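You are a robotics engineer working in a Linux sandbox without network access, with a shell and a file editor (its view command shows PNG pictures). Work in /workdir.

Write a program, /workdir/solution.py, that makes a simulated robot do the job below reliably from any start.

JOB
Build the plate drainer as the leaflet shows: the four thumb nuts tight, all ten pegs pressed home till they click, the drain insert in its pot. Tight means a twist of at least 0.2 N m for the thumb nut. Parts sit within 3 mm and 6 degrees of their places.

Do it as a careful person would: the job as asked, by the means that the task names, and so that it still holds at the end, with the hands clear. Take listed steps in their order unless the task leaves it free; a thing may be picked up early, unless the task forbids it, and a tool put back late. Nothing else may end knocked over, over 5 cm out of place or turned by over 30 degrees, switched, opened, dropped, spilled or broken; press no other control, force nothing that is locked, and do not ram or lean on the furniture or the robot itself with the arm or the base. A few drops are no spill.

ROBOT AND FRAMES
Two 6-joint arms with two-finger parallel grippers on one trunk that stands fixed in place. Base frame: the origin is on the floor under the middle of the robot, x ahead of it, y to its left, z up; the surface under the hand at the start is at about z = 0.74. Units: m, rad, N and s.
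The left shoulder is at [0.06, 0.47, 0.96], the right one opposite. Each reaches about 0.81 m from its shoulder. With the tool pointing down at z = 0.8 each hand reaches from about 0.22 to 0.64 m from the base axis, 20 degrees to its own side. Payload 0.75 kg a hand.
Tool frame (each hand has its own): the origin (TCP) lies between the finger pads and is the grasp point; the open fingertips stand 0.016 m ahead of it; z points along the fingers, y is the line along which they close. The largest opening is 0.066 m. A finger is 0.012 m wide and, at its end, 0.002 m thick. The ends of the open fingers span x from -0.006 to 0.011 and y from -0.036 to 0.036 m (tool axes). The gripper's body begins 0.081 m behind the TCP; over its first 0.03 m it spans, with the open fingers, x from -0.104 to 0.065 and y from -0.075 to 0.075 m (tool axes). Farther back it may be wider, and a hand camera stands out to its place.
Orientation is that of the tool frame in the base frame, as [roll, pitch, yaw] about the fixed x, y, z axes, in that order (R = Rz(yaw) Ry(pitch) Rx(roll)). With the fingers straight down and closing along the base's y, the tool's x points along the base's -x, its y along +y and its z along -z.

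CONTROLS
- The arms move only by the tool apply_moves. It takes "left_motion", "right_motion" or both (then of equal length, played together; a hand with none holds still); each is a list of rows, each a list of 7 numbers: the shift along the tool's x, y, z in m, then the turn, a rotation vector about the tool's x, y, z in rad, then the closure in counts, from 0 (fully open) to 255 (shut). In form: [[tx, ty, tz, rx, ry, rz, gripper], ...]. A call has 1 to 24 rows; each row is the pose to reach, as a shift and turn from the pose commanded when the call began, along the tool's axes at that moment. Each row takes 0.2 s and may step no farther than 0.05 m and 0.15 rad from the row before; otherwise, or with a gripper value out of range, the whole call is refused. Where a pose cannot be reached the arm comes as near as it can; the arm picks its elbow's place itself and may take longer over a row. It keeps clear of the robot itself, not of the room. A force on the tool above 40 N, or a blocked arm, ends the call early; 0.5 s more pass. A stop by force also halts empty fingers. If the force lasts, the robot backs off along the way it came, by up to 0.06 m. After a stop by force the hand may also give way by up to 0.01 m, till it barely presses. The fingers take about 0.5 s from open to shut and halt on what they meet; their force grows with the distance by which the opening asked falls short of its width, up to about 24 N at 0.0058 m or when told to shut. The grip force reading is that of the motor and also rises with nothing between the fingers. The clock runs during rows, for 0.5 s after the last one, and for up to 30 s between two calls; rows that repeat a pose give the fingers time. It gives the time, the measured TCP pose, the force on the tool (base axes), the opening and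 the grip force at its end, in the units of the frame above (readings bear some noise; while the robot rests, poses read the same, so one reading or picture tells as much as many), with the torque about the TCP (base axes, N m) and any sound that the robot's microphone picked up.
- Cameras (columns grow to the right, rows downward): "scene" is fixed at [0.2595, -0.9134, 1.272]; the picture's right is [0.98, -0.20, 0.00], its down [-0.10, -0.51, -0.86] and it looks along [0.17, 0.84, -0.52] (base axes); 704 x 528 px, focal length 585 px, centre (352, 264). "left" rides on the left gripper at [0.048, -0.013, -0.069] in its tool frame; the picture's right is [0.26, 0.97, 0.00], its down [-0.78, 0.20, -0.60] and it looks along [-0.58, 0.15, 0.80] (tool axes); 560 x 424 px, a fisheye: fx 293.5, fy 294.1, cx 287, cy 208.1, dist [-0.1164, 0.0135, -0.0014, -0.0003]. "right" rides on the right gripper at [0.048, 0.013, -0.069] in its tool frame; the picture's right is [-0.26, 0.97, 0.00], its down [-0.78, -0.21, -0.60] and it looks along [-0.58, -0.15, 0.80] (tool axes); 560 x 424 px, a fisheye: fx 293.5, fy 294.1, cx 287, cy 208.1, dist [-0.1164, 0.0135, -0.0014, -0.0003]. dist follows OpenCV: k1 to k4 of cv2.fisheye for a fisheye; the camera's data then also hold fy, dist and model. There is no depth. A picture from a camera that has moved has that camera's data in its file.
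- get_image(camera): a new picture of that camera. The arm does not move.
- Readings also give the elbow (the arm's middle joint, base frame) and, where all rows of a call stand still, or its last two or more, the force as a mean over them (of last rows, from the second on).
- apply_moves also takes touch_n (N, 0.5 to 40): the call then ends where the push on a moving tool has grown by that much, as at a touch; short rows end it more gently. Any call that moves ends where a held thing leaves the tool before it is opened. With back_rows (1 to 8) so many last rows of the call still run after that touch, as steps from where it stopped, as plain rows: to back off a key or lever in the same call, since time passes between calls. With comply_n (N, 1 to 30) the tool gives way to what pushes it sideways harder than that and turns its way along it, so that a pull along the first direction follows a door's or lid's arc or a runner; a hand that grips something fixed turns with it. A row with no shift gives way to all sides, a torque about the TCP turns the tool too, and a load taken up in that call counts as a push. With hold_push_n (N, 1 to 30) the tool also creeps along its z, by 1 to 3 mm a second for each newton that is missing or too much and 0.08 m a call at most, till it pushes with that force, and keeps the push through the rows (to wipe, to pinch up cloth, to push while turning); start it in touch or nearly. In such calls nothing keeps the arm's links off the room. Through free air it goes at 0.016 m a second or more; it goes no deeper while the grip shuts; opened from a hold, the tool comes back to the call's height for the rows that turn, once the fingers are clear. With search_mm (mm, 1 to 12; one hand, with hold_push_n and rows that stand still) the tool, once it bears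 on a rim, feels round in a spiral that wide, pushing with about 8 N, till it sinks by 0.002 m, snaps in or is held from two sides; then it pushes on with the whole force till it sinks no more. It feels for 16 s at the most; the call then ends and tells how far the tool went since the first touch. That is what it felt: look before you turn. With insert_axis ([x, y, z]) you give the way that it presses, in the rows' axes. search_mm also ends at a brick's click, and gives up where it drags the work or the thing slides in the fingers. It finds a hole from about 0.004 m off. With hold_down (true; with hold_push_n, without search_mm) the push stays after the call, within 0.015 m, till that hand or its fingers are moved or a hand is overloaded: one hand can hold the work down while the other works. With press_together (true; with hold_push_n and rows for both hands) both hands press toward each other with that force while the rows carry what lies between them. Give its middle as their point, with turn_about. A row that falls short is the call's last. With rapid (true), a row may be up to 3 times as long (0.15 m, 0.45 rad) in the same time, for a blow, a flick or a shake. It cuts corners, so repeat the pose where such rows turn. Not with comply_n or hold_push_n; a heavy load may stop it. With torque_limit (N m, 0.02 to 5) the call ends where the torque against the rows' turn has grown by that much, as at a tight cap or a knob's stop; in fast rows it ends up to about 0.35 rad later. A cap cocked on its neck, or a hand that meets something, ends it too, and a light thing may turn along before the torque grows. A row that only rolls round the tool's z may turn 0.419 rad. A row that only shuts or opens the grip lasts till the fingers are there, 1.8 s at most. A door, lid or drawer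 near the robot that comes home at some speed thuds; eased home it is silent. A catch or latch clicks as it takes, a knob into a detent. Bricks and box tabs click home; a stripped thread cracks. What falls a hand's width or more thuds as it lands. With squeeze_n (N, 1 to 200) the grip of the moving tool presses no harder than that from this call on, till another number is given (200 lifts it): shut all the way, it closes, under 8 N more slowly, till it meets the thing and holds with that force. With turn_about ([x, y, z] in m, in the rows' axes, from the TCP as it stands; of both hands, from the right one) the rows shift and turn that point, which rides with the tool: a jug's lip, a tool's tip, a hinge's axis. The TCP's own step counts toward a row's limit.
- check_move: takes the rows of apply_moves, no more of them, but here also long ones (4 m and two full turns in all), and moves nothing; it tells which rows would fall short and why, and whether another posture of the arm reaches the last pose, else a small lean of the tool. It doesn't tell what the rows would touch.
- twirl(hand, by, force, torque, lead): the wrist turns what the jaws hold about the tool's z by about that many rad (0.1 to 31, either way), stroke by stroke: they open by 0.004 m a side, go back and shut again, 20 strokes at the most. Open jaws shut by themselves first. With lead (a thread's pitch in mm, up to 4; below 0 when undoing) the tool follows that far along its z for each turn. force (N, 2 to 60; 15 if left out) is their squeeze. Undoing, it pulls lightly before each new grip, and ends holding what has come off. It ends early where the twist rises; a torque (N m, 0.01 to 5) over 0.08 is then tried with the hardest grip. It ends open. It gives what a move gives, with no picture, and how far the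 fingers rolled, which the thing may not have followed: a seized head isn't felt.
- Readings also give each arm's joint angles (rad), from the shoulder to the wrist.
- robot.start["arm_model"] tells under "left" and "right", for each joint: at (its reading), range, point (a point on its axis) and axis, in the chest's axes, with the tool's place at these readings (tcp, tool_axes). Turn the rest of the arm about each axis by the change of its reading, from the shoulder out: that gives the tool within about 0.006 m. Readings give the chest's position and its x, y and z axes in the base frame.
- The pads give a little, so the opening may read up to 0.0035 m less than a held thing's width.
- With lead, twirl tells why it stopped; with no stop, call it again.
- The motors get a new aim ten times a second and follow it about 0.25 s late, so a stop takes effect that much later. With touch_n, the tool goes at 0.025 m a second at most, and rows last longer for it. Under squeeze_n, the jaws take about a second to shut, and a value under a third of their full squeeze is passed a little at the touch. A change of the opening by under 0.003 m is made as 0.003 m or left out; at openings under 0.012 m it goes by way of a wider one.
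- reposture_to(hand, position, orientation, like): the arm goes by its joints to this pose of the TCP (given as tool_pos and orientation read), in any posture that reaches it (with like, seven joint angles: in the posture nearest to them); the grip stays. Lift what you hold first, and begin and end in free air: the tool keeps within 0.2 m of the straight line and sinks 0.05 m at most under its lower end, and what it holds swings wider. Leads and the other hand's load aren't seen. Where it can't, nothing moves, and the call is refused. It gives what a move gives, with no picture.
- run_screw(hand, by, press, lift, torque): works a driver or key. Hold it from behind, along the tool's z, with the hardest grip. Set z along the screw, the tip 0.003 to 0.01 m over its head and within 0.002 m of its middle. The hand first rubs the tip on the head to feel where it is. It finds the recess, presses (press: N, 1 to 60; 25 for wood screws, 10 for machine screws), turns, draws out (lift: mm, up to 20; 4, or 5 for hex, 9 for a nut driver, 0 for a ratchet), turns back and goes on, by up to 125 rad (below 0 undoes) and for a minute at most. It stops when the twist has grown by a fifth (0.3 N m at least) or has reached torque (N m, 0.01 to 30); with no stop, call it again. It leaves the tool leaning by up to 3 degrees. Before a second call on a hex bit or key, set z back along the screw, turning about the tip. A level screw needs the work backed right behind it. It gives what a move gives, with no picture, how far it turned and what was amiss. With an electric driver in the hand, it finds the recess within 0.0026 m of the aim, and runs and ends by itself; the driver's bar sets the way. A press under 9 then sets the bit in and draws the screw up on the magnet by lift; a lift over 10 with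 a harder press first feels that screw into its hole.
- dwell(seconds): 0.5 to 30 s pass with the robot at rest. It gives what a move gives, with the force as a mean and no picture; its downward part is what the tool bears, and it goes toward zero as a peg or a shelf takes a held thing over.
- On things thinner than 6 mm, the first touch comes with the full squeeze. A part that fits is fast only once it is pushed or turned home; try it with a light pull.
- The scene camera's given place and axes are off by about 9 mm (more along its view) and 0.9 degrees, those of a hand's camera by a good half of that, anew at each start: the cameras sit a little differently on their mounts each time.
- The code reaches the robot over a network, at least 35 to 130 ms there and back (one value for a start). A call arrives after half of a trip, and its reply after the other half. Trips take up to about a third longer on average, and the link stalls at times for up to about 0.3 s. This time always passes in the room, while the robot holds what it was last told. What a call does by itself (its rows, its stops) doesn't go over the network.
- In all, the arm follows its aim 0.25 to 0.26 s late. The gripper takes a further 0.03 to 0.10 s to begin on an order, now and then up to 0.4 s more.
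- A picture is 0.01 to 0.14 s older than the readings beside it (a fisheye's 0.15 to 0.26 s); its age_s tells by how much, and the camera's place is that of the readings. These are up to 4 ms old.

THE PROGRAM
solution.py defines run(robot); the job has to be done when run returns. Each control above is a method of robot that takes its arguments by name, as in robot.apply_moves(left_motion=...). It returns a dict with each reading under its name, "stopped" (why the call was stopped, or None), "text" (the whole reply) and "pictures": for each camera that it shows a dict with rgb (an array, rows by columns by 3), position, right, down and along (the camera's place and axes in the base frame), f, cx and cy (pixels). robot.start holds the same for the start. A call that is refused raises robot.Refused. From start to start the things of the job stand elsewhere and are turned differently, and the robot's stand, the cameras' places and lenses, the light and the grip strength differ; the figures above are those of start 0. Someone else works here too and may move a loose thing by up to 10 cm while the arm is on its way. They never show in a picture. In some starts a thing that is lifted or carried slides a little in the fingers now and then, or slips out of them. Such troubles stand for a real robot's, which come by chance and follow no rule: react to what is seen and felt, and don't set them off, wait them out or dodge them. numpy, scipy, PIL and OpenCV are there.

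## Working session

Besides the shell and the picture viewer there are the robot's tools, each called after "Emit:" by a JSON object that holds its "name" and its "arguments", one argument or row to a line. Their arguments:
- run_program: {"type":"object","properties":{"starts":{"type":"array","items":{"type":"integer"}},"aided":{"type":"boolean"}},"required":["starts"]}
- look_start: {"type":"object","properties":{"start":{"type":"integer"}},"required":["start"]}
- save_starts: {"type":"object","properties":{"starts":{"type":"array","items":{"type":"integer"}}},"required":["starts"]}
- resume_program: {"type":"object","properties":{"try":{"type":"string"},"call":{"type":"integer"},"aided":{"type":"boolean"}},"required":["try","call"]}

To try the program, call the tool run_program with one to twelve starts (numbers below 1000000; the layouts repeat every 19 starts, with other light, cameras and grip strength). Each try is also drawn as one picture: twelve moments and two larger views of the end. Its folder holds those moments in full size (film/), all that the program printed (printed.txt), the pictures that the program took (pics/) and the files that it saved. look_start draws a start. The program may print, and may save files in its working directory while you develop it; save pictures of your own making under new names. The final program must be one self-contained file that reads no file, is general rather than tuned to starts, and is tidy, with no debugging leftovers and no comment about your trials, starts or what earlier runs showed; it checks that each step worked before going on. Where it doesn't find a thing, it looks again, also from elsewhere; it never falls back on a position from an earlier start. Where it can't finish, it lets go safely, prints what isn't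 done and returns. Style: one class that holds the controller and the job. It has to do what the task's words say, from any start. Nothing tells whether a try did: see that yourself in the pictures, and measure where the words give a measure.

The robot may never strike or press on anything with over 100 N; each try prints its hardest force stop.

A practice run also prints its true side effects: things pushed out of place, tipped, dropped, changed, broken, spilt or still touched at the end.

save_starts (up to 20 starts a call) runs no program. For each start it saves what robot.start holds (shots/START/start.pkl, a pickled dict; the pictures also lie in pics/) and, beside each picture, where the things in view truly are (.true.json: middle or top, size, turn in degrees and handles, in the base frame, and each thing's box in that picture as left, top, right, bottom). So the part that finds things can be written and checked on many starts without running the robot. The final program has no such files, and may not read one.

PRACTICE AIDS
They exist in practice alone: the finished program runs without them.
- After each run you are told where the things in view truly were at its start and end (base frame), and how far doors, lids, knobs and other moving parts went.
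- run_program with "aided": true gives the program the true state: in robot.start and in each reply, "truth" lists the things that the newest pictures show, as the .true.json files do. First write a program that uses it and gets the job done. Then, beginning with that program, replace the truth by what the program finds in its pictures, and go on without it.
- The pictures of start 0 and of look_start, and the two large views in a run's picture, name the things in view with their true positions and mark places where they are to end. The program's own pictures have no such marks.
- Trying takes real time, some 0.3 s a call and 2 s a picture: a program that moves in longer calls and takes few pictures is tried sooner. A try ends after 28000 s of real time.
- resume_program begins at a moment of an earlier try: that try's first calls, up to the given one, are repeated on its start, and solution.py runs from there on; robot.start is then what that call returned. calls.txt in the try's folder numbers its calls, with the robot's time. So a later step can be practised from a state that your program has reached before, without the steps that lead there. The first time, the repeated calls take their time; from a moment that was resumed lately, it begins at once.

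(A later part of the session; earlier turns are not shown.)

```bash
cd /workdir && cat src/g_fit.py
```

```text
    # ------------------------------------------------------------ starting parts on their seats

    def aim(self, seat, view):
        """A seat's pose as a view has it, from the thing that receives the new part."""
        base = self.sight_base(view)
        goal = (self.base.pose if base is None else base) @ seat.pose
        hosts = self.of_kind({"peg": "rail", "insert": "pot"}.get(seat.kind))
        host = min((thing for thing in hosts if thing.seat), default=None,
                   key=lambda thing: size(thing.seat.pose[:3, 3] - seat.pose[:3, 3]))
        cover_up(view, [thing for thing in self.things if thing is not host and thing.kind in HOLDS])
        if host:
            guess = goal @ inverse(seat.pose) @ host.seat.pose
            best = max((fit(SHAPES[host.kind], raised(guess, height), [view], [0.002] * 3 + [0.008] * 3, (8, 4, 4),
                            carry(goal, [0, 0, -0.03])) for height in (0, 0.002, -0.002)), key=lambda some: some.score)
            if best.score > 0.45 and best.count > 40:
                base = best.pose @ inverse(host.seat.pose)
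                goal = base @ seat.pose
                if host.kind == "rail":
                    self.shift_base(base)
        return None if base is None else goal

    def tool_for(self, arm, goal, near):
        """The tool pose, nearest to a given one, that puts the held part at a goal."""
        kind, part = arm.held.kind, near @ arm.in_hand
        if kind == "nut":
            axes = rot(np.cross(near[:3, 2], -UP)) @ near[:3, :3]
            return frame(goal[:3, 3] - axes @ arm.in_hand[:3, 3], axes)
        if kind in ROUND:
            axes = Rotation.align_vectors([goal[:3, 2]], [part[:3, 2]])[0].as_matrix() @ part[:3, :3]
            return frame(goal[:3, 3], axes) @ inverse(arm.in_hand)
        return goal @ spin(z=np.pi * (goal[:3, 0] @ part[:3, 0] < 0)) @ inverse(arm.in_hand)

    def aside(self, seat):
        """The shift toward the base's middle from which a bar does not hide its studs."""
        across = seat.pose[:3, 1] * np.sign(seat.pose[:3, 1] @ seat.pose[:3, 3])
        return frame(-0.035 * (seat.kind not in ROUND) * self.base.pose[:3, :3] @ across)

    def line_up(self, arm, seat, tool, touched):
        """Brings the held part over its seat. Gives the tool pose that would seat it, as seen from there.

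        A picture leaves some doubt along the line of sight; where the part has touched, that is settled.
        """
        height, blind = seat.depth + (0.007 if seat.kind == "peg" else 0.011), 0
        for _ in range(5):
            hover = self.aside(seat) @ raised(tool, height + 0.012 * blind)
            miss = gap(arm.pose, hover)
            if size(miss[:2]) > 0.005 or abs(miss[2]) > 0.004 or size(miss[3:]) > 0.035:
                self.move(arm, [raised(arm.pose, max(miss[2], 0)), hover], step=0.008)
            view = self.look(arm)
            seen = self.sight_held(arm, view, seat.kind == "peg") or (blind > 1 and seat.kind != "peg")
            goal = self.aim(seat, view) if seen else None
            if goal is None:
                blind += 1
                if blind > 2:
                    break
                continue
            if touched is not None:
                line = sight_line(seat, goal, view.camera[:3, 3])
                error = (touched @ arm.in_hand)[2, 3] - goal[2, 3] - seat.depth
                goal = frame(line / line[2] * np.clip(error, -0.003, 0.003)) @ goal
            tool, earlier = self.tool_for(arm, goal, tool), tool
            miss = gap(earlier, tool)
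            if backward(inverse(arm.root) @ tool)[1][0] > 0.597:
                break
            if size(miss[:2]) < 0.005 and size(miss[3:]) < 0.05:
                if blind or seat.kind not in ROUND:
                    self.move(arm, [raised(tool, seat.depth + 0.008)])
                return tool
        return None

    def trim(self, arm, tool, point, with_roll):
        """Sets waist and wrist so that a bow takes a point of the hand to where a tool pose has it."""
        joints, axes = [0, 1, 4] + [5] * with_roll, [0, 1, 2] + [5] * with_roll
        for _ in range(5):
            slopes = (leverage(arm.joints, point) * np.c_[[1, 1, 1, 0, 0, 0.1]])[np.ix_(axes, joints)]
            miss = (gap(arm.pose @ point, tool @ point) * [1, 1, 1, 0, 0, 0.1])[axes]
            turn = np.zeros(6)
            turn[joints] = np.linalg.solve(slopes.T @ slopes + 1e-4 * np.eye(len(joints)), slopes.T @ miss)
            turn[joints] *= np.abs(turn[joints]) * size(slopes.T) > 0.0006
            turn[1] = 0
            if not turn.any() or not self.jog(arm, turn):
                break
            self.learn(arm, 0.25)

    def enter(self, arm, seat, tool, out, across):
        """Tries the held part on its seat, a little off its aim. Tells whether it found its way in."""
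        line = tool[:3, 3] - arm.root[:3, 3] if seat.kind in ROUND else -tool[:3, 0]
        outward, out = unit(line * [1, 1, 0]), out * (1 if seat.kind in ROUND else 1.8)
        mouth = frame(out * outward + across * np.cross(UP, outward)) @ raised(tool, seat.depth)
        self.trim(arm, mouth, arm.in_hand @ sole(seat.kind), seat.kind not in ROUND)
        self.bow(arm, 0.005 - self.inside(arm, seat, tool), 2)
        for count in range(5 * (seat.kind == "peg")):
            before = self.inside(arm, seat, tool)
            self.bow(arm, 0.008 + 0.0012 * count, 4 + count)
            if not min(before + 0.0005, 0.003) < self.inside(arm, seat, tool) < 0.0072:
                break
        return self.inside(arm, seat, tool) > {"nut": 0.0006, "peg": 0.0055}.get(seat.kind, 0.0025)

    @staticmethod
    def inside(arm, seat, tool):
        """How far the held part is below the mouth of its seat."""
        return (tool @ arm.in_hand)[2, 3] + seat.depth - arm.held.pose[2, 3]

    def wiggle(self, arm):
        """Circles the held part in a small spiral, by the wrist alone."""
        angles = np.arange(1, 13) * 2 * np.pi / 5.6
        radii = np.linspace(0.001, 0.003, 12) / size(arm.in_hand[:3, 3] + UP * HAND)
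        centre = arm.command
        self.send([(arm, [centre @ shift(z=-HAND) @ spin(r * np.cos(a), r * np.sin(a)) @ shift(z=HAND)
                          for r, a in zip(radii, angles)] + [centre])])

    def sink(self, arm, tool):
        """Slides a part that has found its way in down to a tool pose. Tells whether it got there."""
        for _ in range(3 + int((arm.pose[2, 3] - tool[2, 3]) / 0.012)):
            height = max(tool[2, 3] - 0.002, arm.pose[2, 3] - 0.014)
            self.move(arm, [frame((*arm.pose[:2, 3], height), tool[:3, :3])], step=0.005)
            if arm.pose[2, 3] > height + 0.0045:
                self.wiggle(arm)
            if arm.pose[2, 3] < tool[2, 3] + 0.0025:
                return True
        return False

    def lodge(self, arm, seat, tool):
        """Gets a part that has found its way in so far that it can be let go. Tells whether it was."""
        thing, goal = arm.held, self.base.pose @ seat.pose
        if seat.kind == "nut":
            start = arm.joints[5]
            self.roll(arm, ROLL_LIMIT - start, lead=THREAD, torque_limit=0.14)
            if self.inside(arm, seat, tool) > 0.0048:
                self.roll(arm, start - arm.joints[5], lead=THREAD)
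                return False
            arm.held, thing.pose = None, raised(goal, 0.005)
            return True
        if seat.kind == "peg":
            depth = (tool @ arm.in_hand)[2, 3] + seat.depth
            sunk = self.sight_held(arm, self.look(arm)) and thing.pose[2, 3] < depth - 0.0045
        else:
            sunk = self.sink(arm, tool)
        if sunk:
            thing.pose = raised(goal, thing.pose[2, 3] - goal[2, 3])
            self.let_go(arm, arm.hold.width + 0.012)
        return sunk

    def start(self, arm, seat):
        """Brings the held part to its seat and starts it there. Tells whether it did."""
        goal = self.base.pose @ seat.pose
        tools = goal @ TURNINGS[seat.kind] @ inverse(arm.in_hand)
        cost, index = cheapest(arm, shift(z=0.003) @ tools, arm.hold.width + 0.002, self.land(arm.held))
        if cost == np.inf or (seat.kind == "peg" and hand_tilt(arm.in_hand) < -0.75):
            return False
        tool, touched = self.tool_for(arm, goal, tools[index]), None
        self.travel(arm, self.aside(seat) @ raised(tool, seat.depth + 0.024))
        for offset in PECKS:
            tool = self.line_up(arm, seat, tool, touched)
            if tool is None:
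                break
            self.heard = ""
            if self.enter(arm, seat, tool, *offset) and self.lodge(arm, seat, tool):
                return True
            depth = self.inside(arm, seat, tool)
            touched = arm.pose if depth < 0.0025 else None
            if depth > 0.004:
                self.move(arm, [raised(arm.pose, depth + 0.008)], step=0.006)
            else:
                self.bow(arm, -depth - 0.008)
        arm.setbacks.append(tools[index])
        return False

    def fit_in(self, arm, seat, ends):
        """Starts the held part on its seat, or else puts it down and makes sure of the base."""
        tilts = [grip.tilt for grip in ends[arm.name] if grip.seats and seat.kind == "peg"]
        for tilt in tilts[:1] * 3:
            if self.start(arm, seat):
                return
            self.swivel(arm, tilt)
        if not self.start(arm, seat):
            self.set_aside(arm, ends)
            self.find_base()
            self.bring_base()

    def fetch(self, seat, stuck):
        """Takes the handiest loose part of its kind to a seat, or else to a place where it is handier.

        Parts that have fallen over or onto the base come first, if the hand can get at them.
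        """
        kind, land = seat.kind, self.land()
        loose = [thing for thing in self.of_kind(kind) if not thing.seat]
        if not loose:
            return self.search(kind, self.base.pose[:3, 3])
        fallen = [thing for thing in loose if (outside_base(self.base.pose, thing.pose[:3, 3]) < 0
                                               or (kind == "peg" and lean(thing.pose) > 0.5)) and self.takes(thing)]
        loose = sorted(stuck or fallen or loose, key=lambda thing: size(thing.pose[:2, 3] - self.base.pose[:2, 3]))
        ends = endings(self.arms, kind, self.base.pose @ seat.pose, land)
        options = [(way, thing) for thing in loose
                   for way in ways(self.arms, kind, thing.pose, land, lambda arm: ends[arm.name])[:1]]
        if not options:
            loose.sort(key=lambda thing: lean(thing.pose))
            return any(self.restage(thing, ends) for thing in loose) or self.make_room(loose[0])
        way, thing = min(options, key=lambda option: option[0].cost)
        self.pick(thing, way)
        return self.fit_in(way.arm, seat, ends)

    # ------------------------------------------------------------ making parts fast

    def standing(self, arm, thing, seat):
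        """Looks how high over its seat a part stands, from farther off too if need be."""
        tilt = {"nut": 0.005, "peg": 0.05}.get(seat.kind, 0.02)
        for _ in range(2):
            view = self.look(arm)
            goal = self.aim(seat, view)
            if goal is not None:
                cover_up(view, [other for other in self.things if other is not thing and other.kind in HOLDS])
                best = max((fit(SHAPES[seat.kind], raised(goal, height), [view], [0.001, 0.001, 0.002, tilt, tilt, 0.01],
                                (14, 8, 4), (goal @ sole(seat.kind))[:3, 3] + UP * seat.depth)
                            for height in np.arange(0, seat.depth, 0.004)), key=lambda result: result.score)
                if best.score > 0.38 and size(best.pose[:2, 3] - goal[:2, 3]) < 0.0045:
                    thing.pose = best.pose
                    return best.pose[2, 3] - goal[2, 3]
            self.move(arm, [raised(arm.pose, 0.03)])
        raise InterruptedError(thing)

    def hand_over(self, thing, opening):
        """The arm that is over a part, or is brought there."""
        place = thing.pose[:3, 3]
        arm = min(self.arms, key=lambda arm: size(arm.pose[:2, 3] - place[:2]))
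        if size(arm.pose[:2, 3] - place[:2]) > 0.04:
            arm = min(self.arms, key=lambda arm: size(arm.root[:2, 3] - place[:2]))
            arm.opening = opening
            top = carry(thing.pose, SKINS[thing.kind])[:, 2].max()
            self.travel(arm, frame((*place[:2], top + 0.04), pointing(heading(place - arm.root[:3, 3]))))
        return arm

    def roll(self, arm, angle, step=0.41, lead=0.0, **options):
        """Turns the hand about its axis, along a thread of the given lead, and lets it come to rest."""
        count = int(abs(angle) / step) + 1
        shares = np.r_[1:count + 1, count, count] / count
        return self.play([(arm, np.outer(shares * angle, [0, 0, lead / (2 * np.pi), 0, 0, 1]))], **options)

    def stroke(self, arm, step):
        """Turns the nut in the fingers as far as the wrist goes. Tells whether it became tight."""
        for _ in range(10):
            room = ROLL_LIMIT - arm.joints[5]
            if room < 0.1 or arm.width < 0.021:
                break
            free = self.roll(arm, min(room, 20 * step), step, THREAD, torque_limit=0.14)
            if (not free or arm.twist > 0.16) and self.tighten(arm):
                return True
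        if arm.width < 0.021:
            self.move(arm, [raised(arm.pose, 0.025)])
        return False

    def tighten(self, arm):
        """Turns on in small steps while the nut resists, bearing down so that the base stays put."""
        twists = []
        while len(twists) < 14 and arm.joints[5] < ROLL_LIMIT + 0.05 and arm.width > 0.021:
            self.move(arm, [arm.pose @ spin(z=0.085)], push=5)
            twists.append(arm.twist)
            if len(twists) > 1 and max(twists[-2:]) < 0.12:
                break
            if sum(twist > 0.3 for twist in twists) > 1 or sum(twist > 0.26 for twist in twists) > 5:
                return True
        return False

    def screw(self, nut, seat):
        """Runs a nut down its stud, with a fresh look and grip for each stroke, till it is tight.

        The strokes make the base creep, so it is drawn back by the nut in between.
        """
        arm = self.hand_over(nut, 0.046)
        for _ in range(18):
            self.grip(arm, 0.046)
            self.fall_in_step(arm)
            self.move(arm, [raised(arm.pose, 0.005)])
            self.roll(arm, -ROLL_LIMIT - arm.joints[5])
            left = self.standing(arm, nut, seat)
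            axes = rot(np.cross(arm.pose[:3, 2], -UP)) @ arm.pose[:3, :3]
            tool = frame(nut.pose[:3, 3] + UP * max(0.0085, 0.012 - left), axes) @ shift(-0.002, -0.0012)
            if not (self.settle(arm, tool, 0.0018) and self.grip(arm, 0) and arm.width < 0.0275):
                continue
            if self.stroke(arm, 0.41 if left > 0.002 else 0.15):
                self.let_go(arm, 0.04)
                return self.standing(arm, nut, seat) < 0.003
            creep = (self.place @ seat.pose)[:2, 3] - nut.pose[:2, 3]
            if left < 0.004 and size(creep) > 0.007 and arm.width > 0.021:
                before = arm.pose[:2, 3]
                self.move(arm, [shift(*unit(creep) * 0.008) @ arm.pose], step=0.004)
                self.shift_base(shift(*arm.pose[:2, 3] - before) @ self.base.pose)
        self.let_go(arm, 0.04)
        return False

    def pressing(self, peg):
        """The arm and the tool pose with which shut fingertips touch the top of a peg's cap."""
        dome, land, options = carry(peg.pose, [0, 0, 0.0365]), self.land(peg), []
        for arm in self.arms:
            outward = heading(dome - arm.root[:3, 3])
            turns_and_tilts = np.array(list(product((0, 0.5, -0.5, 1.5, -1.5), (0, 0.1, 0.2, 0.3))))
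            tools = np.array([frame(dome, pointing(outward + turn, tilt, outward)) @ shift(-0.004, 0, -0.0218)
                              for turn, tilt in turns_and_tilts])
            cost, index = cheapest(arm, tools, 0.004, land, np.abs(turns_and_tilts) @ (0.2, 4))
            options.append((cost + 2 * (size(arm.pose[:2, 3] - dome[:2]) > 0.06), arm, tools[index]))
        return min(options, key=lambda option: option[0])[1:]

    def press(self, peg, seat):
        """Pushes a peg down by its cap, ever harder, till it clicks."""
        for attempt in range(3):
            arm, tool = self.pressing(peg)
            arm.opening = 0.036
            self.travel(arm, raised(tool, 0.022))
            left = self.standing(arm, peg, seat)
            if left < (0.007 if self.clicked() else 0.002 if attempt else -1):
                return True
            tool = frame(carry(peg.pose, [0, 0, 0.0365]), tool[:3, :3]) @ shift(-0.004, 0, -0.0218)
            self.grip(arm, 0)
            self.settle(arm, raised(tool, 0.005), (0.0012, 0.0012, 0.02))
            for push in (3, 9, 14, 19, 24, 29):
                height = min(arm.pose[2, 3] - 0.002, tool[2, 3] - left + 0.003)
                self.move(arm, [frame((*tool[:2, 3], height), tool[:3, :3])], step=0.004, push=push, wait=2)
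                if self.clicked() or arm.pose[2, 3] < tool[2, 3] - left - 0.006:
                    break
            self.move(arm, [raised(arm.pose, 0.02)])
            peg.pose = self.base.pose @ seat.pose
        return False

    def clicked(self):
        return "snap" in self.heard or "click" in self.heard

    def check(self, thing, seat):
        """Sees that a part which only has to lie in its place does so."""
        leeway = {"pot": 0.005, "insert": 0.012}.get(seat.kind, 0.003)
        return self.standing(self.hand_over(thing, 0.05), thing, seat) < leeway

    def install(self, seat):
        """Fills one seat."""
        make_fast = {"nut": self.screw, "peg": self.press}.get(seat.kind, self.check)
        failures = 0
        for _ in range(14):
            goal = self.base.pose @ seat.pose
            started = [thing for thing in self.of_kind(seat.kind)
                       if size(thing.pose[:2, 3] - goal[:2, 3]) < 0.006 and lean(thing.pose) < 0.15]
            if not started or (failures == 2 and seat.kind != "nut"):
                self.persist(self.fetch, seat, started)
                failures = 0
                continue
            fast = self.persist(make_fast, started[0], seat)
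            if fast:
                started[0].pose, started[0].seat = self.base.pose @ seat.pose, seat
                return
            failures += fast is not None
        raise LookupError(f"the {seat.name} could not be fitted")

    def prepare(self):
        """Surveys the table, from other angles too if need be, and takes stock of it."""
        views = []
        for swerve in (0, -20):
            views += self.survey(swerve)
            self.calibrate(views)
            if self.base:
                self.read(self.robot.dwell(seconds=0.5))
                return self.take_stock(views)
        raise LookupError("the drainer's base was not found")

    def retire(self, arm):
        """Puts down what a hand still holds, and takes it clear of the work."""
        troubles = (InterruptedError, self.robot.Refused)
        with suppress(*troubles):
            if arm.held:
                self.set_aside(arm, {other.name: [] for other in self.arms})
        with suppress(*troubles):
            self.park(arm)

    def run(self):
        try:
            self.prepare()
            while self.open_seats:
                self.bring_base()
                self.install(self.open_seats[0])
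                self.open_seats.pop(0)
        except (LookupError, self.robot.Refused) as trouble:
            print(f"Stopped: {trouble}. Not done:", ", ".join(seat.name for seat in self.open_seats))
        for arm in sorted(self.arms, key=lambda arm: not arm.held):
            self.retire(arm)


def run(robot):
    DrainerJob(robot).run()
```

```bash
cd /workdir && sed -n 300,440p src/f_job.py
```

```text
                if base is None:
                    guesses = spot_base(view, frame((0.52, 0, TABLE), rot(-UP * np.pi / 2)), 0.14, 0.4)
                else:
                    guesses = [shift(x, y) @ base for x, y in AROUND * 0.018 * (manner is wide)]
                result = best_fit(SHAPES["base"], guesses, [view], *manner, enough=enough + 0.05 * (manner is wide))
                if result.score > enough and result.count > 120:
                    sightings.append((view, result))
            if not sightings:
                return
            base = self.adjust(sightings)
        for view in views:
            self.register(view)
        if all(sum(view.arm is arm for view, _ in sightings) > 2 for arm in self.arms):
            self.base = Record(kind="base", pose=base, seat=None)

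    def adjust(self, sightings):
        """Fits joint offsets, camera mounts and shoulder places so that all sightings of the base agree."""
        middle = np.median([result.pose for _, result in sightings], 0)
        start = frame((*middle[:2, 3], TABLE), rot(UP * heading(middle[:, 0])))
        doubt = np.r_[0.02, 0.012, 0.015, 0.05, 0.04, 0.05, [0.006] * 3, [0.008] * 3, [0.003] * 6]
        weights = []
        for view, result in sightings:
            swing = lever(result.pose[:3, 3] - view.camera[:3, 3]) * ([0.0004] * 3 + [0.0015] * 3)
            weights.append(np.linalg.cholesky(np.linalg.inv(np.linalg.inv(result.info) + swing @ swing.T)).T)

        def misfit(values):
            base, misses = nudged(start, np.r_[values[36:38], 0, 0, 0, values[38]]), []
            for arm, own in zip(self.arms, values[:36].reshape(2, 18)):
                arm.offsets, arm.root = own[:6], arm.shoulder @ twist(own[12:])
                arm.mount = inverse(twist(own[6:12])) @ arm.given_mount
                misses += [own / doubt, gap(twist(own[6:12]), arm.fingers) / [7e-4, 7e-4, 1e-3, 3e-3, 4e-3, 3e-3]]
            tools = forward([view.joints + view.arm.offsets for view, _ in sightings])
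            for (view, result), tool, weight in zip(sightings, tools, weights):
                camera = view.arm.root @ tool @ view.arm.mount
                misses.append(weight @ gap(result.pose, view.camera @ inverse(camera) @ base))
            return np.concatenate(misses)

        values = np.concatenate([np.r_[arm.offsets, gap(np.eye(4), arm.fingers), np.zeros(6)]
                                 for arm in self.arms] + [np.zeros(3)])
        for loss in ("soft_l1", "cauchy"):
            values = least_squares(misfit, values, x_scale=0.01, loss=loss, f_scale=1.5, ftol=1e-4).x
        misfit(values)
        return nudged(start, np.r_[values[36:38], 0, 0, 0, values[38]])

    def take_stock(self, views):
        """Finds the parts, and chooses the place to work at."""
        self.things = [self.base]
        self.map_table(views)
        for kind, count in COUNTS.items():
            self.things += discover(kind, count, views, self.things, self.ground, 0.4)
        self.map_table(views)
        self.place = self.work_place()

    def map_table(self, views):
        """Maps the table with what stands fixed on and about it."""
        pegs = [thing.pose[:3, 3] for thing in self.of_kind("peg")]
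        middle = np.median(pegs, 0)[1] + 0.305 if pegs else self.base.pose[1, 3]
        self.edge, slope, foot = table_bounds(views, middle)
        ahead, aside = GRID_X - self.edge, GRID_Y - middle
        leaflet = np.clip(1.9 * (GRID_X - foot - slope * GRID_Y + 0.003), 0, 0.26) * (np.abs(aside) < 0.225)
        basket = 0.09 * ((ahead > 0.28) & (aside < -0.437) | (ahead > 0.355) & (aside < -0.412))
        stand = 0.1 * (GRID_X < 0.195)
        holders = np.zeros(GRID_X.shape)
        for x, y, _ in pegs:
            holders[(np.abs(GRID_X - x) < 0.013) & (np.abs(GRID_Y - y) < 0.024)] = 0.034
        self.ground = TABLE + np.maximum.reduce([leaflet, basket, stand, holders])
        self.allowed = (ahead > 0.015) & (ahead < 0.45) & (np.abs(aside) < 0.58) & (self.ground == TABLE)

    def of_kind(self, kind):
        return [thing for thing in self.things if thing.kind == kind]

    def loose(self):
        """The parts that are not yet fitted and can be put anywhere."""
        return [thing for thing in self.things if thing.kind in HOLDS and thing.kind != "peg" and not thing.seat]

    def sight(self, thing, view, doubt, reaches=(10, 6, 4)):
        """Fits a known thing anew in a view."""
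        cover_up(view, [other for other in self.things if other is not thing and other.kind != "board"])
        return fit(SHAPES[thing.kind], thing.pose, [view], doubt, reaches)

    def fit_base(self, guesses, views):
        """The best fit of the base from rough guesses, each with the fitted parts moved along."""
        best = Record(score=0.0, pose=self.base.pose)
        for pose in guesses:
            for _ in range(3):
                moved = pose @ inverse(self.base.pose)
                things = [Record(kind=thing.kind, pose=moved @ thing.pose if thing.seat else thing.pose)
                          for thing in self.things if thing.kind in HOLDS]
                for view in views:
                    cover_up(view, things)
                result = fit(SHAPES["base"], pose, views, [0.01, 0.01, 0.002, 0.01, 0.01, 0.05], (24, 12, 6, 4))
                pose = result.pose
            if result.score > best.score and result.count > 80:
                best = result
        return best

    def sight_base(self, view):
        """The base's pose as this view has it. What lies on the base is moved along with it."""
        result = self.sight(self.base, view, [0.003, 0.003, 0.0018, 0.005, 0.005, 0.02], (14, 8, 4))
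        if result.score < 0.6:
            result = max(result, self.fit_base([self.base.pose], [view]), key=lambda some: some.score)
            if result.score < 0.5:
                return None
        self.shift_base(result.pose)
        return result.pose

    def shift_base(self, pose):
        old, pose = self.base.pose, frame((*pose[:2, 3], TABLE), rot(UP * heading(pose[:, 0])))
        for thing in self.things:
            if outside_base(old, thing.pose[:3, 3]) < 0 and all(thing is not arm.held for arm in self.arms):
                thing.pose = pose @ inverse(old) @ thing.pose
        self.base.pose = pose

    def sight_loose(self, thing, view):
        """Checks that a loose part lies where it was, and refines its pose."""
        tilt = 0.015 if lean(thing.pose) < 0.03 else 0.06
        result = self.sight(thing, view, [0.003, 0.003, 0.0015, tilt, tilt, 0.04], (14, 8, 4))
        if result.score < 0.38 or result.count < 20:
            raise InterruptedError(thing)
        thing.pose = result.pose

    def sight_held(self, arm, view, foot=False):
        """Refines where the held part lies in the hand. Tells whether it was seen there.

        A peg swivels easily between the pads, so its foot is looked for along the whole swing.
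        """
        own = [Record(lens=view.lens, rgb=view.rgb, cover=view.hand, camera=arm.mount)]
        parts, doubt = SHAPES[arm.held.kind], [0.002, 0.0007, 0.002, 0.02, 0.05, 0.02]
        pads = np.array([0.003, 0, 0.008])
        best = None
        for x, z, pitch in [(0, 0, 0)] + list(product((-0.004, 0.004), (0, 0.006), (-0.12, 0.12))):
            result = fit(parts, shift(x, 0, z) @ spin(y=pitch) @ arm.in_hand, own, doubt, (16, 8, 4), pads)
            if best is None or result.score > best.score + 0.03:
                best = result
            if best.score > 0.6:
                break
        seen = best.score > 0.3
        if foot and seen:
            best = max((fit(parts + [FOOT], frame(pads) @ spin(y=pitch) @ frame(-pads) @ best.pose, own, doubt,
                            about=pads) for pitch in np.arange(-0.5, 0.51, 0.05)), key=lambda result: result.score)
            seen = best.scores[-1] > 0.33
```

```bash
cd /workdir && cat src/b_shape.py && cat build.py && ls dev ex runs | head -200
```

```text
# ---------------------------------------------------------------- shapes

STUDS = [(u, v) for u in (-0.142, 0.066) for v in (0.045, -0.045)]
STUD_HOLES = {"bearer": 0.045, "rail": 0.104}
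THREAD = 0.0009
RING = 0.1265
PEG_HOLES = [0.032 * k for k in range(-2, 3)]


def circle(radius, z, x=0.0, y=0.0, count=20):
    angles = np.arange(count) * 2 * np.pi / count
    radius /= np.sqrt(np.cos(np.pi / count))
    return np.c_[x + radius * np.cos(angles), y + radius * np.sin(angles), np.full(count, z)]


def drum(radius, low, high, x=0.0, y=0.0):
    return np.r_[circle(radius, low, x, y), circle(radius, high, x, y)]


def block(length, width, height, centre=(0, 0, 0)):
    return np.array([[x, y, z] for x in (-length, length) for y in (-width, width)
                     for z in (-height, height)]) / 2 + centre


def piece(points, look=None, weight=1.0, facing=0, solid=True):
    """A convex piece. One with a facing is a flat mark, seen only from that side along z."""
    return Record(points=np.array(points, float), look=look, weight=weight, facing=facing,
                  solid=solid and not facing)


def base_shape():
    """The origin is on the table under the middle; x runs toward the pot's ring."""
    tray = [circle(0.0122, z, x * 0.1553, y * 0.0726, 16)
            for x in (-1, 1) for y in (-1, 1) for z in (0.005, 0.0152)]
    return ([piece(np.vstack(tray), "grey", solid=False),
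             piece(circle(0.0322, 0.0168, RING, count=32), "bright", 0.3, 1),
             piece(circle(0.0285, 0.0168, RING, count=32), "hole", 0.3, 1),
             piece(block(0.328, 0.163, 0.006, (0, 0, 0.003))), piece(drum(0.032, 0, 0.0168, RING))]
            + [piece(drum(0.0027, 0.036, 0.0475, u, v), "bright") for u, v in STUDS]
            + [piece(block(0.33, 0.004, 0.015, (0, side * 0.083, 0.0075))) for side in (-1, 1)]
            + [piece(block(0.004, 0.16, 0.015, (side * 0.1655, 0, 0.0075))) for side in (-1, 1)])


def bar_shape(length, width, height, stud_holes, peg_holes=()):
    return ([piece(block(length, width, height), "wood", 0.5)]
            + [piece(circle(0.0032, side * height / 2, x), "hole", facing=side)
               for x in (-stud_holes, stud_holes) for side in (1, -1)]
            + [piece(circle(0.005, height / 2, x), "hole", facing=1) for x in peg_holes])


def peg_shape():
    dome = [circle(0.0058 * np.cos(a), 0.0365 + 0.006 * np.sin(a), count=12) for a in (0, 0.5, 1, 1.4)]
    return [piece(np.vstack([circle(0.0058, 0.026)] + dome), "green"),
            piece(drum(0.005, -0.0425, 0.026), "any", 0.3)]


def finger_shape(opening):
    """Both fingers in the tool's frame: blade, knuckle and root."""
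    blade = np.array([[9.0, 0.65, 16.5], [-0.7, 0.05, 15.1], [19.9, 25.5, -38.5],
                      [-23.9, 6.45, -49.6], [17.2, 7.0, -38.5]])
    knuckle = drum(10.0, 5.5, 26.5, 18.2, -50.5)[:, [0, 2, 1]]
    root = np.array([[x, y, z] for y in (5.5, 27.0)
                     for x, z in ((25.0, -52.0), (-23.0, -46.0), (-33.0, -66.0), (21.0, -66.0))])
    return [piece((points / 1000 + [0, opening / 2, 0]) * [1, side, 1], look)
            for side in (-1, 1) for points, look in ((blade, "grey"), (knuckle, None), (root, None))]


def skin(parts, spacing):
    """Points all over the surface of the solid pieces."""
    cloud = []
    for part in (part for part in parts if part.solid):
        low, high = part.points.min(0), part.points.max(0)
        counts = np.ceil((high - low) / spacing).astype(int) + 1
        grid = np.stack(np.meshgrid(*map(np.linspace, low, high, counts)), -1).reshape(-1, 3)
        faces = ConvexHull(part.points).equations
        depth = (grid @ faces[:, :3].T + faces[:, 3]).max(1)
        cloud += [grid[(depth < 1e-6) & (depth > -0.9 * spacing)], part.points]
    return np.vstack(cloud)


SHAPES = {
    "base": base_shape(),
    "board": [piece(block(0.31, 0.2, 0.01), "any")],
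    "bearer": bar_shape(0.128, 0.026, 0.016, STUD_HOLES["bearer"]),
    "rail": bar_shape(0.240, 0.028, 0.018, STUD_HOLES["rail"], PEG_HOLES),
    "nut": [piece(drum(0.013, -0.003, 0.007), "green"), piece(drum(0.0075, -0.007, -0.003), "green", 0.3),
            piece(circle(0.0031, 0.007), "hole", facing=1)],
    "peg": peg_shape(),
    "pot": [piece(np.r_[circle(0.0275, -0.04), circle(0.028, 0.04)], "green"),
            piece(circle(0.0249, 0.04), "hole", facing=1)],
    "insert": [piece(drum(0.0244, -0.05, -0.047), "white"), piece(drum(0.0035, -0.04, 0.036), "white", 0.5),
               piece(drum(0.0076, 0.036, 0.049), "white")],
}
SKINS = {kind: skin(parts, 0.002) for kind, parts in SHAPES.items()}
ROUND = ("nut", "peg", "pot", "insert")
FOOT = piece(circle(0.005, -0.0425), "pale", 2.0, solid=False)


def underside(kind, pose):
    """The height of a part's lowest point."""
    return min(carry(pose, part.points)[:, 2].min() for part in SHAPES[kind])


def sole(kind):
    """From a part's origin down to the middle of its underside."""
    return shift(z=underside(kind, np.eye(4)))


def resting(kind, position, axes, level):
    """The pose, so turned and over that place, in which a part just touches a level."""
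    pose = frame((position[0], position[1], 0), axes)
    return shift(z=level - underside(kind, pose)) @ pose

import sys,glob
src=''.join(open(f).read() for f in sorted(glob.glob('/workdir/src/*.py')))
if sys.argv[1:]!=['final']:
    cfg=eval('dict(%s)'%','.join(sys.argv[1:]))
    src+='\n\nCFG = %r\n'%cfg+open('/workdir/dev/harness.py').read()
compile(src,'solution.py','exec'); open('/workdir/solution.py','w').write(src); print(len(src.splitlines()),'lines')
dev:
__pycache__
all.py
ba0.pkl
ba0.py
cache
cal.py
ctl.py
data.py
det.py
dims.py
e1.py
ed.py
ex1.py
fit0.pkl
fit0.py
fr.pkl
harness.py
jl.py
kin.py
lagfit.py
lg
lib0.py
lm.py
load.py
mark_a.pkl
mark_b.pkl
mkcache.py
off.py
old_geo.py
ov.py
plot.py
rl.py
rp.py
sheet.py
sm
survey_script.py
t1.py
t10.py
t11.py
t12.py
t13.py
t14.py
t15.py
t16.py
t17.py
t18.py
t19.py
t2.py
t20.py
t21.py
t3.py
t4.py
t5.py
t6.py
t7.py
t8.py
t9.py
top.py
truth.py
vt.py

ex:
body.py
drop.py
land.py
nut.py
peck.py
rail.py
seek.py
x.py

runs:
002_start0
003_start0
003_start1
003_start2
003_start3
003_start4
003_start5
004_start0
004_start1
004_start13
004_start16
005_start15
005_start6
005_start9
006_start13
007_start13
007_start32
008_start13
009_start13
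010_start13
011_start13
012_start13
013_start13
014_start13
015_start13
016_start13
017_start13
018_start19
018_start20
018_start21
018_start22
018_start23
018_start24
018_start25
018_start26
018_start27
018_start28
019_start29
019_start30
019_start31
019_start33
019_start34
019_start35
019_start36
019_start37
020_start19
020_start21
020_start22
020_start23
021_start19
021_start21
021_start23
021_start26
022_start26
023_start19
024_start19
025_start19
026_start19
027_start19
028_start19
029_start19
030_start19
031_start19
032_start19
033_start19
034_start19
035_start19
036_start19
037_start19
038_start19
039_start38
039_start40
039_start41
039_start42
040_start38
041_start19
042_start19
043_start19
044_start39
044_start43
044_start46
044_start49
045_start39
046_start52
046_start54
046_start55
046_start59
```

```bash
cd /workdir && cat dev/harness.py && cat dev/sm dev/lg && for r in 52 54 55 59; do echo == $r; dev/sm 046_start$r; done
```

```text
# ======== development harness (not part of the final file)
import os, pickle, zlib, time, traceback
LOG = []
np.set_printoptions(precision=4, suppress=True, linewidth=220)
OUT = open("log.txt", "w", buffering=1)
S = Record(n=0, t=0.0, depth=0, looks=[], truth=None, job=None, calls=[], moves=[], t0=time.time())
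def say(*a): OUT.write("  " * S.depth + " ".join(map(str, a)) + "\n")
def mm(v): return "(" + ",".join("%.1f" % (1000 * x) for x in v) + ")"
def brief(a):
    if isinstance(a, Record):
        if hasattr(a, "side"): return a.name
        if hasattr(a, "depth"): return a.name
        if hasattr(a, "kind"): return "%s@%s l%d" % (a.kind, mm(a.pose[:3, 3]), np.degrees(lean(a.pose)))
        if hasattr(a, "grip"): return "%s a%.2f r%.1f o%.0f c%.1f" % (a.arm.name, a.grip.family[1], a.grip.family[0], a.grip.opening * 1000, a.cost)
        return "."
    if isinstance(a, np.ndarray): return mm(a[:3, 3]) + "l%d" % np.degrees(lean(a)) if a.shape == (4, 4) else str(a) if a.size < 7 else "."
    if isinstance(a, (list, dict, tuple)): return "."
    if isinstance(a, float): return "%.4g" % a
    return str(a)
class Proxy:
    def __init__(s, robot): s._r = robot; s.start = robot.start; s.Refused = robot.Refused
    def __getattr__(s, name):
        def call(**kw):
            try: r = getattr(s._r, name)(**kw)
            except s.Refused as e:
                say("REFUSED", name, e); raise
            S.n += 1
            if "truth" in r: S.truth = r["truth"]
            if "time_s" in r and name != "get_image":
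                S.t = r["time_s"]; hs = [h for h in ("left", "right") if h + "_motion" in kw or kw.get("hand") == h]
                o = "#%d %.1f %s" % (S.n, S.t, name[:3])
                for h in hs:
                    arm = S.job.arms[h == "right"]; P = frame(r[h + "_tool_pos"], Rotation.from_euler("xyz", r[h + "_orientation"]).as_matrix())
                    q, st = backward(inverse(arm.shoulder) @ P); T = arm.root @ forward(q[0] + arm.offsets)[0]
                    o += " %s%s %s s%.3f q5=%.2f F%s Tz%.2f w%.1f" % (h[0].upper(), len(kw.get(h + "_motion", [])), mm(T[:3, 3]), st[0], q[0][5], np.round(r[h + "_wrist_force"]).astype(int).tolist(), np.dot(r[h + "_ft_torque"], P[:3, 2]), 1000 * r[h + "_grip_width"])
                if r.get("stopped"): o += " STOP " + str(r["stopped"])[:150]
                if "short by" in r["text"]: o += " SHORT " + r["text"][max(r["text"].find("short by") - 40, 0):][:160].replace("\n", " ")
                if r.get("heard"): o += " HEARD " + str(r["heard"])
                say(o); S.calls.append((S.n, name, kw, {k: v for k, v in r.items() if k not in ("pictures", "truth")}))
            return r
        return call
_fit = fit
def fit(parts, pose, views, *a, **k):
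    r = _fit(parts, pose, views, *a, **k)
    if S.looks and len(views) == 1 and views[0].rgb is S.rgb:
        kind = next((k for k, v in SHAPES.items() if v is parts), None)
        S.looks[-1]["fits"].append(dict(kind=kind, guess=pose, pose=r.pose, score=r.score, count=r.count, camera=views[0].camera, scores=r.scores))
    return r
S.rgb = None
def dump():
    pickle.dump(dict(looks=S.looks, calls=S.calls, moves=S.moves), open("looks.pkl", "wb"))
class Dev(DrainerJob):
    def picture(s, arm):
        v = DrainerJob.picture(s, arm); S.rgb = v.rgb
        S.looks.append(dict(n=S.n, arm=arm.name, lens=v.lens, given=v.given, reading=v.reading, width=v.width, truth=S.truth, fits=[]))
        return v
    def look(s, arm):
        v = DrainerJob.look(s, arm)
        S.looks[-1].update(camera=v.camera, mount=arm.mount, pose=arm.pose, held=arm.held and (arm.held.kind, arm.in_hand), things=[(t.kind, t.pose, t.seat and t.seat.name, t is arm.held) for t in s.things])
        say("look #%d" % S.n); return v
    def move(s, arm, goals, **k):
        q0 = arm.joints; r = DrainerJob.move(s, arm, goals, **k); e = gap(goals[-1], arm.pose)
        S.moves.append(dict(n=S.n, arm=arm.name, q0=q0, q=arm.joints, aim=backward(inverse(arm.shoulder) @ arm.command)[0][0], want=backward(inverse(arm.root) @ goals[-1])[0][0] - arm.offsets, way=arm.way, k=k, e=e, done=r, held=arm.held and arm.held.kind))
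        say("   e" + mm(e[:3]), "".join(map(str, arm.way))); return r
    def checkpoint(s):
        os.makedirs("ck", exist_ok=True)
        open("ck/%d.pkl" % S.n, "wb").write(zlib.compress(pickle.dumps({k: v for k, v in vars(s).items() if k != "robot" and not callable(v)}), 1)); dump()
        say("CHECKPOINT", S.n, "t %.0f wall %.0f" % (S.t, time.time() - S.t0))
def traced(name, short):
    inner = getattr(Dev, name)
    def outer(s, *a, **k):
        head = name + " " + " ".join(x for x in map(brief, a) if x != ".")
        if name == "install" or (name == "bring_base" and not getattr(S, "brought", 0) and not setattr(S, "brought", 1)) or (name in CFG.get("ck", ())): s.checkpoint()
        if name == "install" and (CFG.get("stop") and CFG["stop"] in a[0].name): raise LookupError("dev stop")
        if name == "install" and any(x in a[0].name for x in CFG.get("skip", ())): return
        if name == "install": S.seat_t = S.t
        if name == "pick" and S.t - getattr(S, "seat_t", S.t) > 520: raise LookupError("dev time limit")
        if not short: say(">", head)
        f0 = len(S.looks[-1]["fits"]) if S.looks else 0; l0 = len(S.looks)
        S.depth += 1
        err = None
        try: r = inner(s, *a, **k)
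        except InterruptedError as e: err = e; r = "ASTRAY"
        finally: S.depth -= 1
        if short:
            fits = S.looks[-1]["fits"][f0:] if len(S.looks) == l0 and l0 else []
            best = max(fits, key=lambda f: f["score"], default=None)
            say("-", head, "=", brief(r), "" if not best else "[%d fits s%.2f n%d d%s r%s]" % (len(fits), best["score"], best["count"], mm(gap(fits[0]["guess"], best["pose"])[:3]), mm(gap(fits[0]["guess"], best["pose"])[3:])))
        else: say("<", name, brief(r))
        if err: raise err
        return r
    setattr(Dev, name, outer)
for n in "bring_base install pick put_down restage set_aside drag find_base fit_in enter lodge sink screw tighten press check line_up find_again search let_go prepare wiggle travel swivel make_room start retire".split():
    if hasattr(Dev, n): traced(n, False)
for n in "sight_base sight_loose sight_held aim standing".split():
    if hasattr(Dev, n): traced(n, True)
def run(robot):
    p = Proxy(robot)
    if CFG.get("resume"):
        job = Dev.__new__(Dev); vars(job).update(pickle.loads(zlib.decompress(open(CFG["resume"], "rb").read()))); job.robot = p
        S.n = int(os.path.basename(CFG["resume"])[:-4]); job.prepare = lambda: None
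        if CFG.get("nodrag"): job.bring_base = lambda: None
        for a in job.arms: a.setbacks = getattr(a, "setbacks", [])
        if not hasattr(job, "place"): job.place = job.work_place()
    else: job = Dev(p)
    S.job = job
    try:
        if CFG.get("script"): exec(open(CFG["script"]).read(), {**globals(), "job": job})
        else: job.run()
    except Exception:
        say(traceback.format_exc()); print(traceback.format_exc()[-700:])
    dump(); print("calls %d sim %.0f wall %.0f" % (S.n, S.t, time.time() - S.t0))
#!/bin/bash
# sm RUN : one line per seat
python3 - "$@" <<'PY'
import sys,re,glob
for run in sys.argv[1:]:
  for d in sorted(glob.glob('/workdir/runs/'+run+'*')):
    print('==',d.split('/')[-1]); cur='';t=0;t0=0; items=[]
    for l in open(d+'/log.txt'):
        s=l.strip()
        m=re.match(r'#(\d+) ([\d.]+)',s)
        if m: t=float(m[2]); n=m[1]
        if s.startswith('CHECKPOINT'): ck=s.split()[1]
        if s.startswith('> install') or (s.startswith('> bring_base') and not cur):
            if cur: items.append(cur+' %ds'%(t-t0))
            nm=re.sub(r'peg (\d) of the (\w)\w+ row',r'p\2\1',s[2:].replace('install ','')); cur='[%s] %s:'%(ck,nm); t0=t
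        for k,c in (('> restage',' RESTAGE'),('> set_aside',' ASIDE'),('> search',' SEARCH'),('> swivel',' SWIVEL'),('> make_room',' ROOM'),('> find_base',' FINDBASE'),('> drag',' d'),('< enter True','+'),('< enter False','-'),('< lodge False','L'),('> wiggle','w'),('> tighten','t'),('< press False',' PF'),('< screw False',' SF'),('< check False',' CF'),('< line_up None',' LU'),('REFUSED',' REFUSED'),('Traceback',' TRACE')):
            if s.startswith(k): cur+=c
        if s.startswith('> pick'): cur+=' '+s.split()[4][0].upper()+s.split()[5][1:]+('r' if s.split()[6]!='r0.0' else '')
        if '= ASTRAY' in s: cur+=' !'+s.split()[1]
        if s.startswith('- standing') and 'nut' in s: cur+='.'
        if 'HEARD' in s: cur+='<'+s.split('HEARD ')[1][:14]+'>'
        if ' STOP ' in s and 'torque' not in s and 'twist' not in s: cur+='{'+n+' '+s.split(' STOP ')[1][16:60]+'}'
        if ' SHORT ' in s: cur+='{'+n+' short}'
    items.append(cur+' %ds'%(t-t0)); print(' | '.join(items))
PY
#!/bin/bash
# lg RUN FROMPATTERN [lines] : compact log
awk -v p="$2" '$0~p{f=1} f' /workdir/runs/$1/log.txt | grep -v -e '^ *<' -e '> travel' -e '> let_go' -e '> wiggle' -e '^ *look #' | sed 's/^ *//; s/ app / /; s/ q5=/ q/; s/, /,/g' | sed -e ':a' -e 'N;$!ba' -e 's/\ne(/ e(/g' | cut -c1-${4:-150} | head -${3:-60}
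== 52
== 046_start52
[42] bring_base: RESTAGE L0.00 RESTAGE R0.00 d 80s | [84] right bearer: L0.52+ 40s | [109] left bearer: L-0.26+ 30s | [129] far rail: L-0.26{135  (left hand): the held thing left the tool; } SEARCH L-0.26---+ 80s | [185] near rail: L0.00+ 29s | [206] far right nut: R0.00+.......t. 128s | [279] near right nut: R0.00+.......t. 143s | [356] far left nut: RESTAGE RESTAGE R0.26 L0.00+.......tt. 151s | [449] near left nut: RESTAGE ROOM RESTAGE R-0.52 RESTAGE R-0.85 L0.00+.......tt. 178s | [557] pf1: R-0.68-+<snap> PF 73s | [605] pf2: R-0.68+<snap> 52s | [637] pf3: R-0.52+<snap> 51s | [670] pf4: R-0.52--+<snap> 60s | [712] pf5: R-0.52+<snap> 46s | [742] pn1: R-0.68-+<snap> PF 75s | [795] pn2: R-0.52+<snap> 59s | [832] pn3: R-0.52 !sight_loose SEARCH R-0.52+<snap> PF PF L0.00 FINDBASE SEARCH PF PF L0.00 FINDBASE SEARCH PF PF L0.00 FINDBASE SEARCH PF PF L0.00 !sight_loose FINDBASE SEARCH 446s
== 54
== 046_start54
[42] bring_base: RESTAGE R0.26 RESTAGE R0.00 RESTAGE R-0.52 d 116s | [98] right bearer: R0.00+ 36s | [120] left bearer: L0.00+ 32s | [140] far rail: L-0.26--+ 49s | [177] near rail: L0.00+ 30s | [197] far right nut: R0.00+.......t. 139s | [272] near right nut: R0.00+.......t. 153s | [359] far left nut: RESTAGE R-0.26 L0.00+.......t. 156s | [455] near left nut: RESTAGE R-1.60 !sight_loose FINDBASE SEARCH RESTAGE ROOM FINDBASE SEARCH RESTAGE ROOM FINDBASE SEARCH RESTAGE ROOM FINDBASE SEARCH RESTAGE ROOM FINDBASE SEARCH RESTAGE R0.85 !sight_loose SEARCH RESTAGE ROOM RESTAGE R-0.52 RESTAGE ROOM SEARCH RESTAGE ROOM FINDBASE SEARCH RESTAGE ROOM FINDBASE SEARCH RESTAGE ROOM FINDBASE SEARCH RESTAGE 743s
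== 55
== 046_start55
[42] bring_base: RESTAGE L0.00 RESTAGE R0.00 d 80s | [85] right bearer: L0.26+ 35s | [105] left bearer: L0.00+ 30s | [125] far rail: L0.00+wwwL+ 50s | [156] near rail: L0.00+ 26s | [173] far right nut: R0.00+.......t. 126s | [245] near right nut: R0.00+.......t. 122s | [317] far left nut: RESTAGE RESTAGE R0.00 L0.00+.......tt. 156s | [407] near left nut: RESTAGE ROOM RESTAGE R-0.26 RESTAGE R-0.66 L0.00+.......t. 176s | [507] pf1: R-0.68--+<snap> 85s | [565] pf2: R-0.68--+<snap> 70s | [610] pf3: R-0.52+<snap> 58s | [645] pf4: R-0.52+<snap> 47s | [675] pf5: R-0.26+<snap> 36s | [702] pn1: R-0.68+<snap> 55s | [736] pn2: R-0.52-+<snap> 67s | [780] pn3: R-0.52+<snap> PF PF L0.00 FINDBASE SEARCH PF PF L0.00 FINDBASE SEARCH PF PF L0.00{966  (left hand): the held thing left the tool; } FINDBASE SEARCH 360s | [994] pn4: R-0.26----+<snap> 75s | [1055] pn5: R-0.26+<snap> 31s | [1078] pot: R0.00+ 22s | [1093] insert: R0.00+ 37s
== 59
== 046_start59
[42] bring_base: RESTAGE R0.00 RESTAGE L0.00 !sight_loose SEARCH RESTAGE R0.26 d 119s | [95] right bearer: R0.00+ 37s | [120] left bearer: L-0.52+ 33s | [143] far rail: L-0.26------------+ 132s | [252] near rail: L0.00-+ 36s | [278] far right nut: R0.00+.......t. 140s | [358] near right nut: R0.00+.......tt. 148s | [441] far left nut: RESTAGE R-0.26 L0.00+.......t. 158s | [541] near left nut: RESTAGE R-0.26 L0.00+.......t. 150s | [632] pf1: R-0.52+<snap> 61s | [671] pf2: R-0.52+<snap> 57s | [707] pf3: R-0.52+<snap> 46s | [739] pf4: R-0.26+<snap> 41s | [770] pf5: R-0.26-+<snap> 47s | [806] pn1: R-0.52+<snap> 53s | [840] pn2: R-0.26+<snap> 41s | [869] pn3: R-0.26+<snap> 42s | [900] pn4: R-0.26--+<snap> PF 75s | [959] pn5: R0.00-+<snap> 42s | [991] pot: R0.00+ 22s | [1006] insert: R0.00+ 31s
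```

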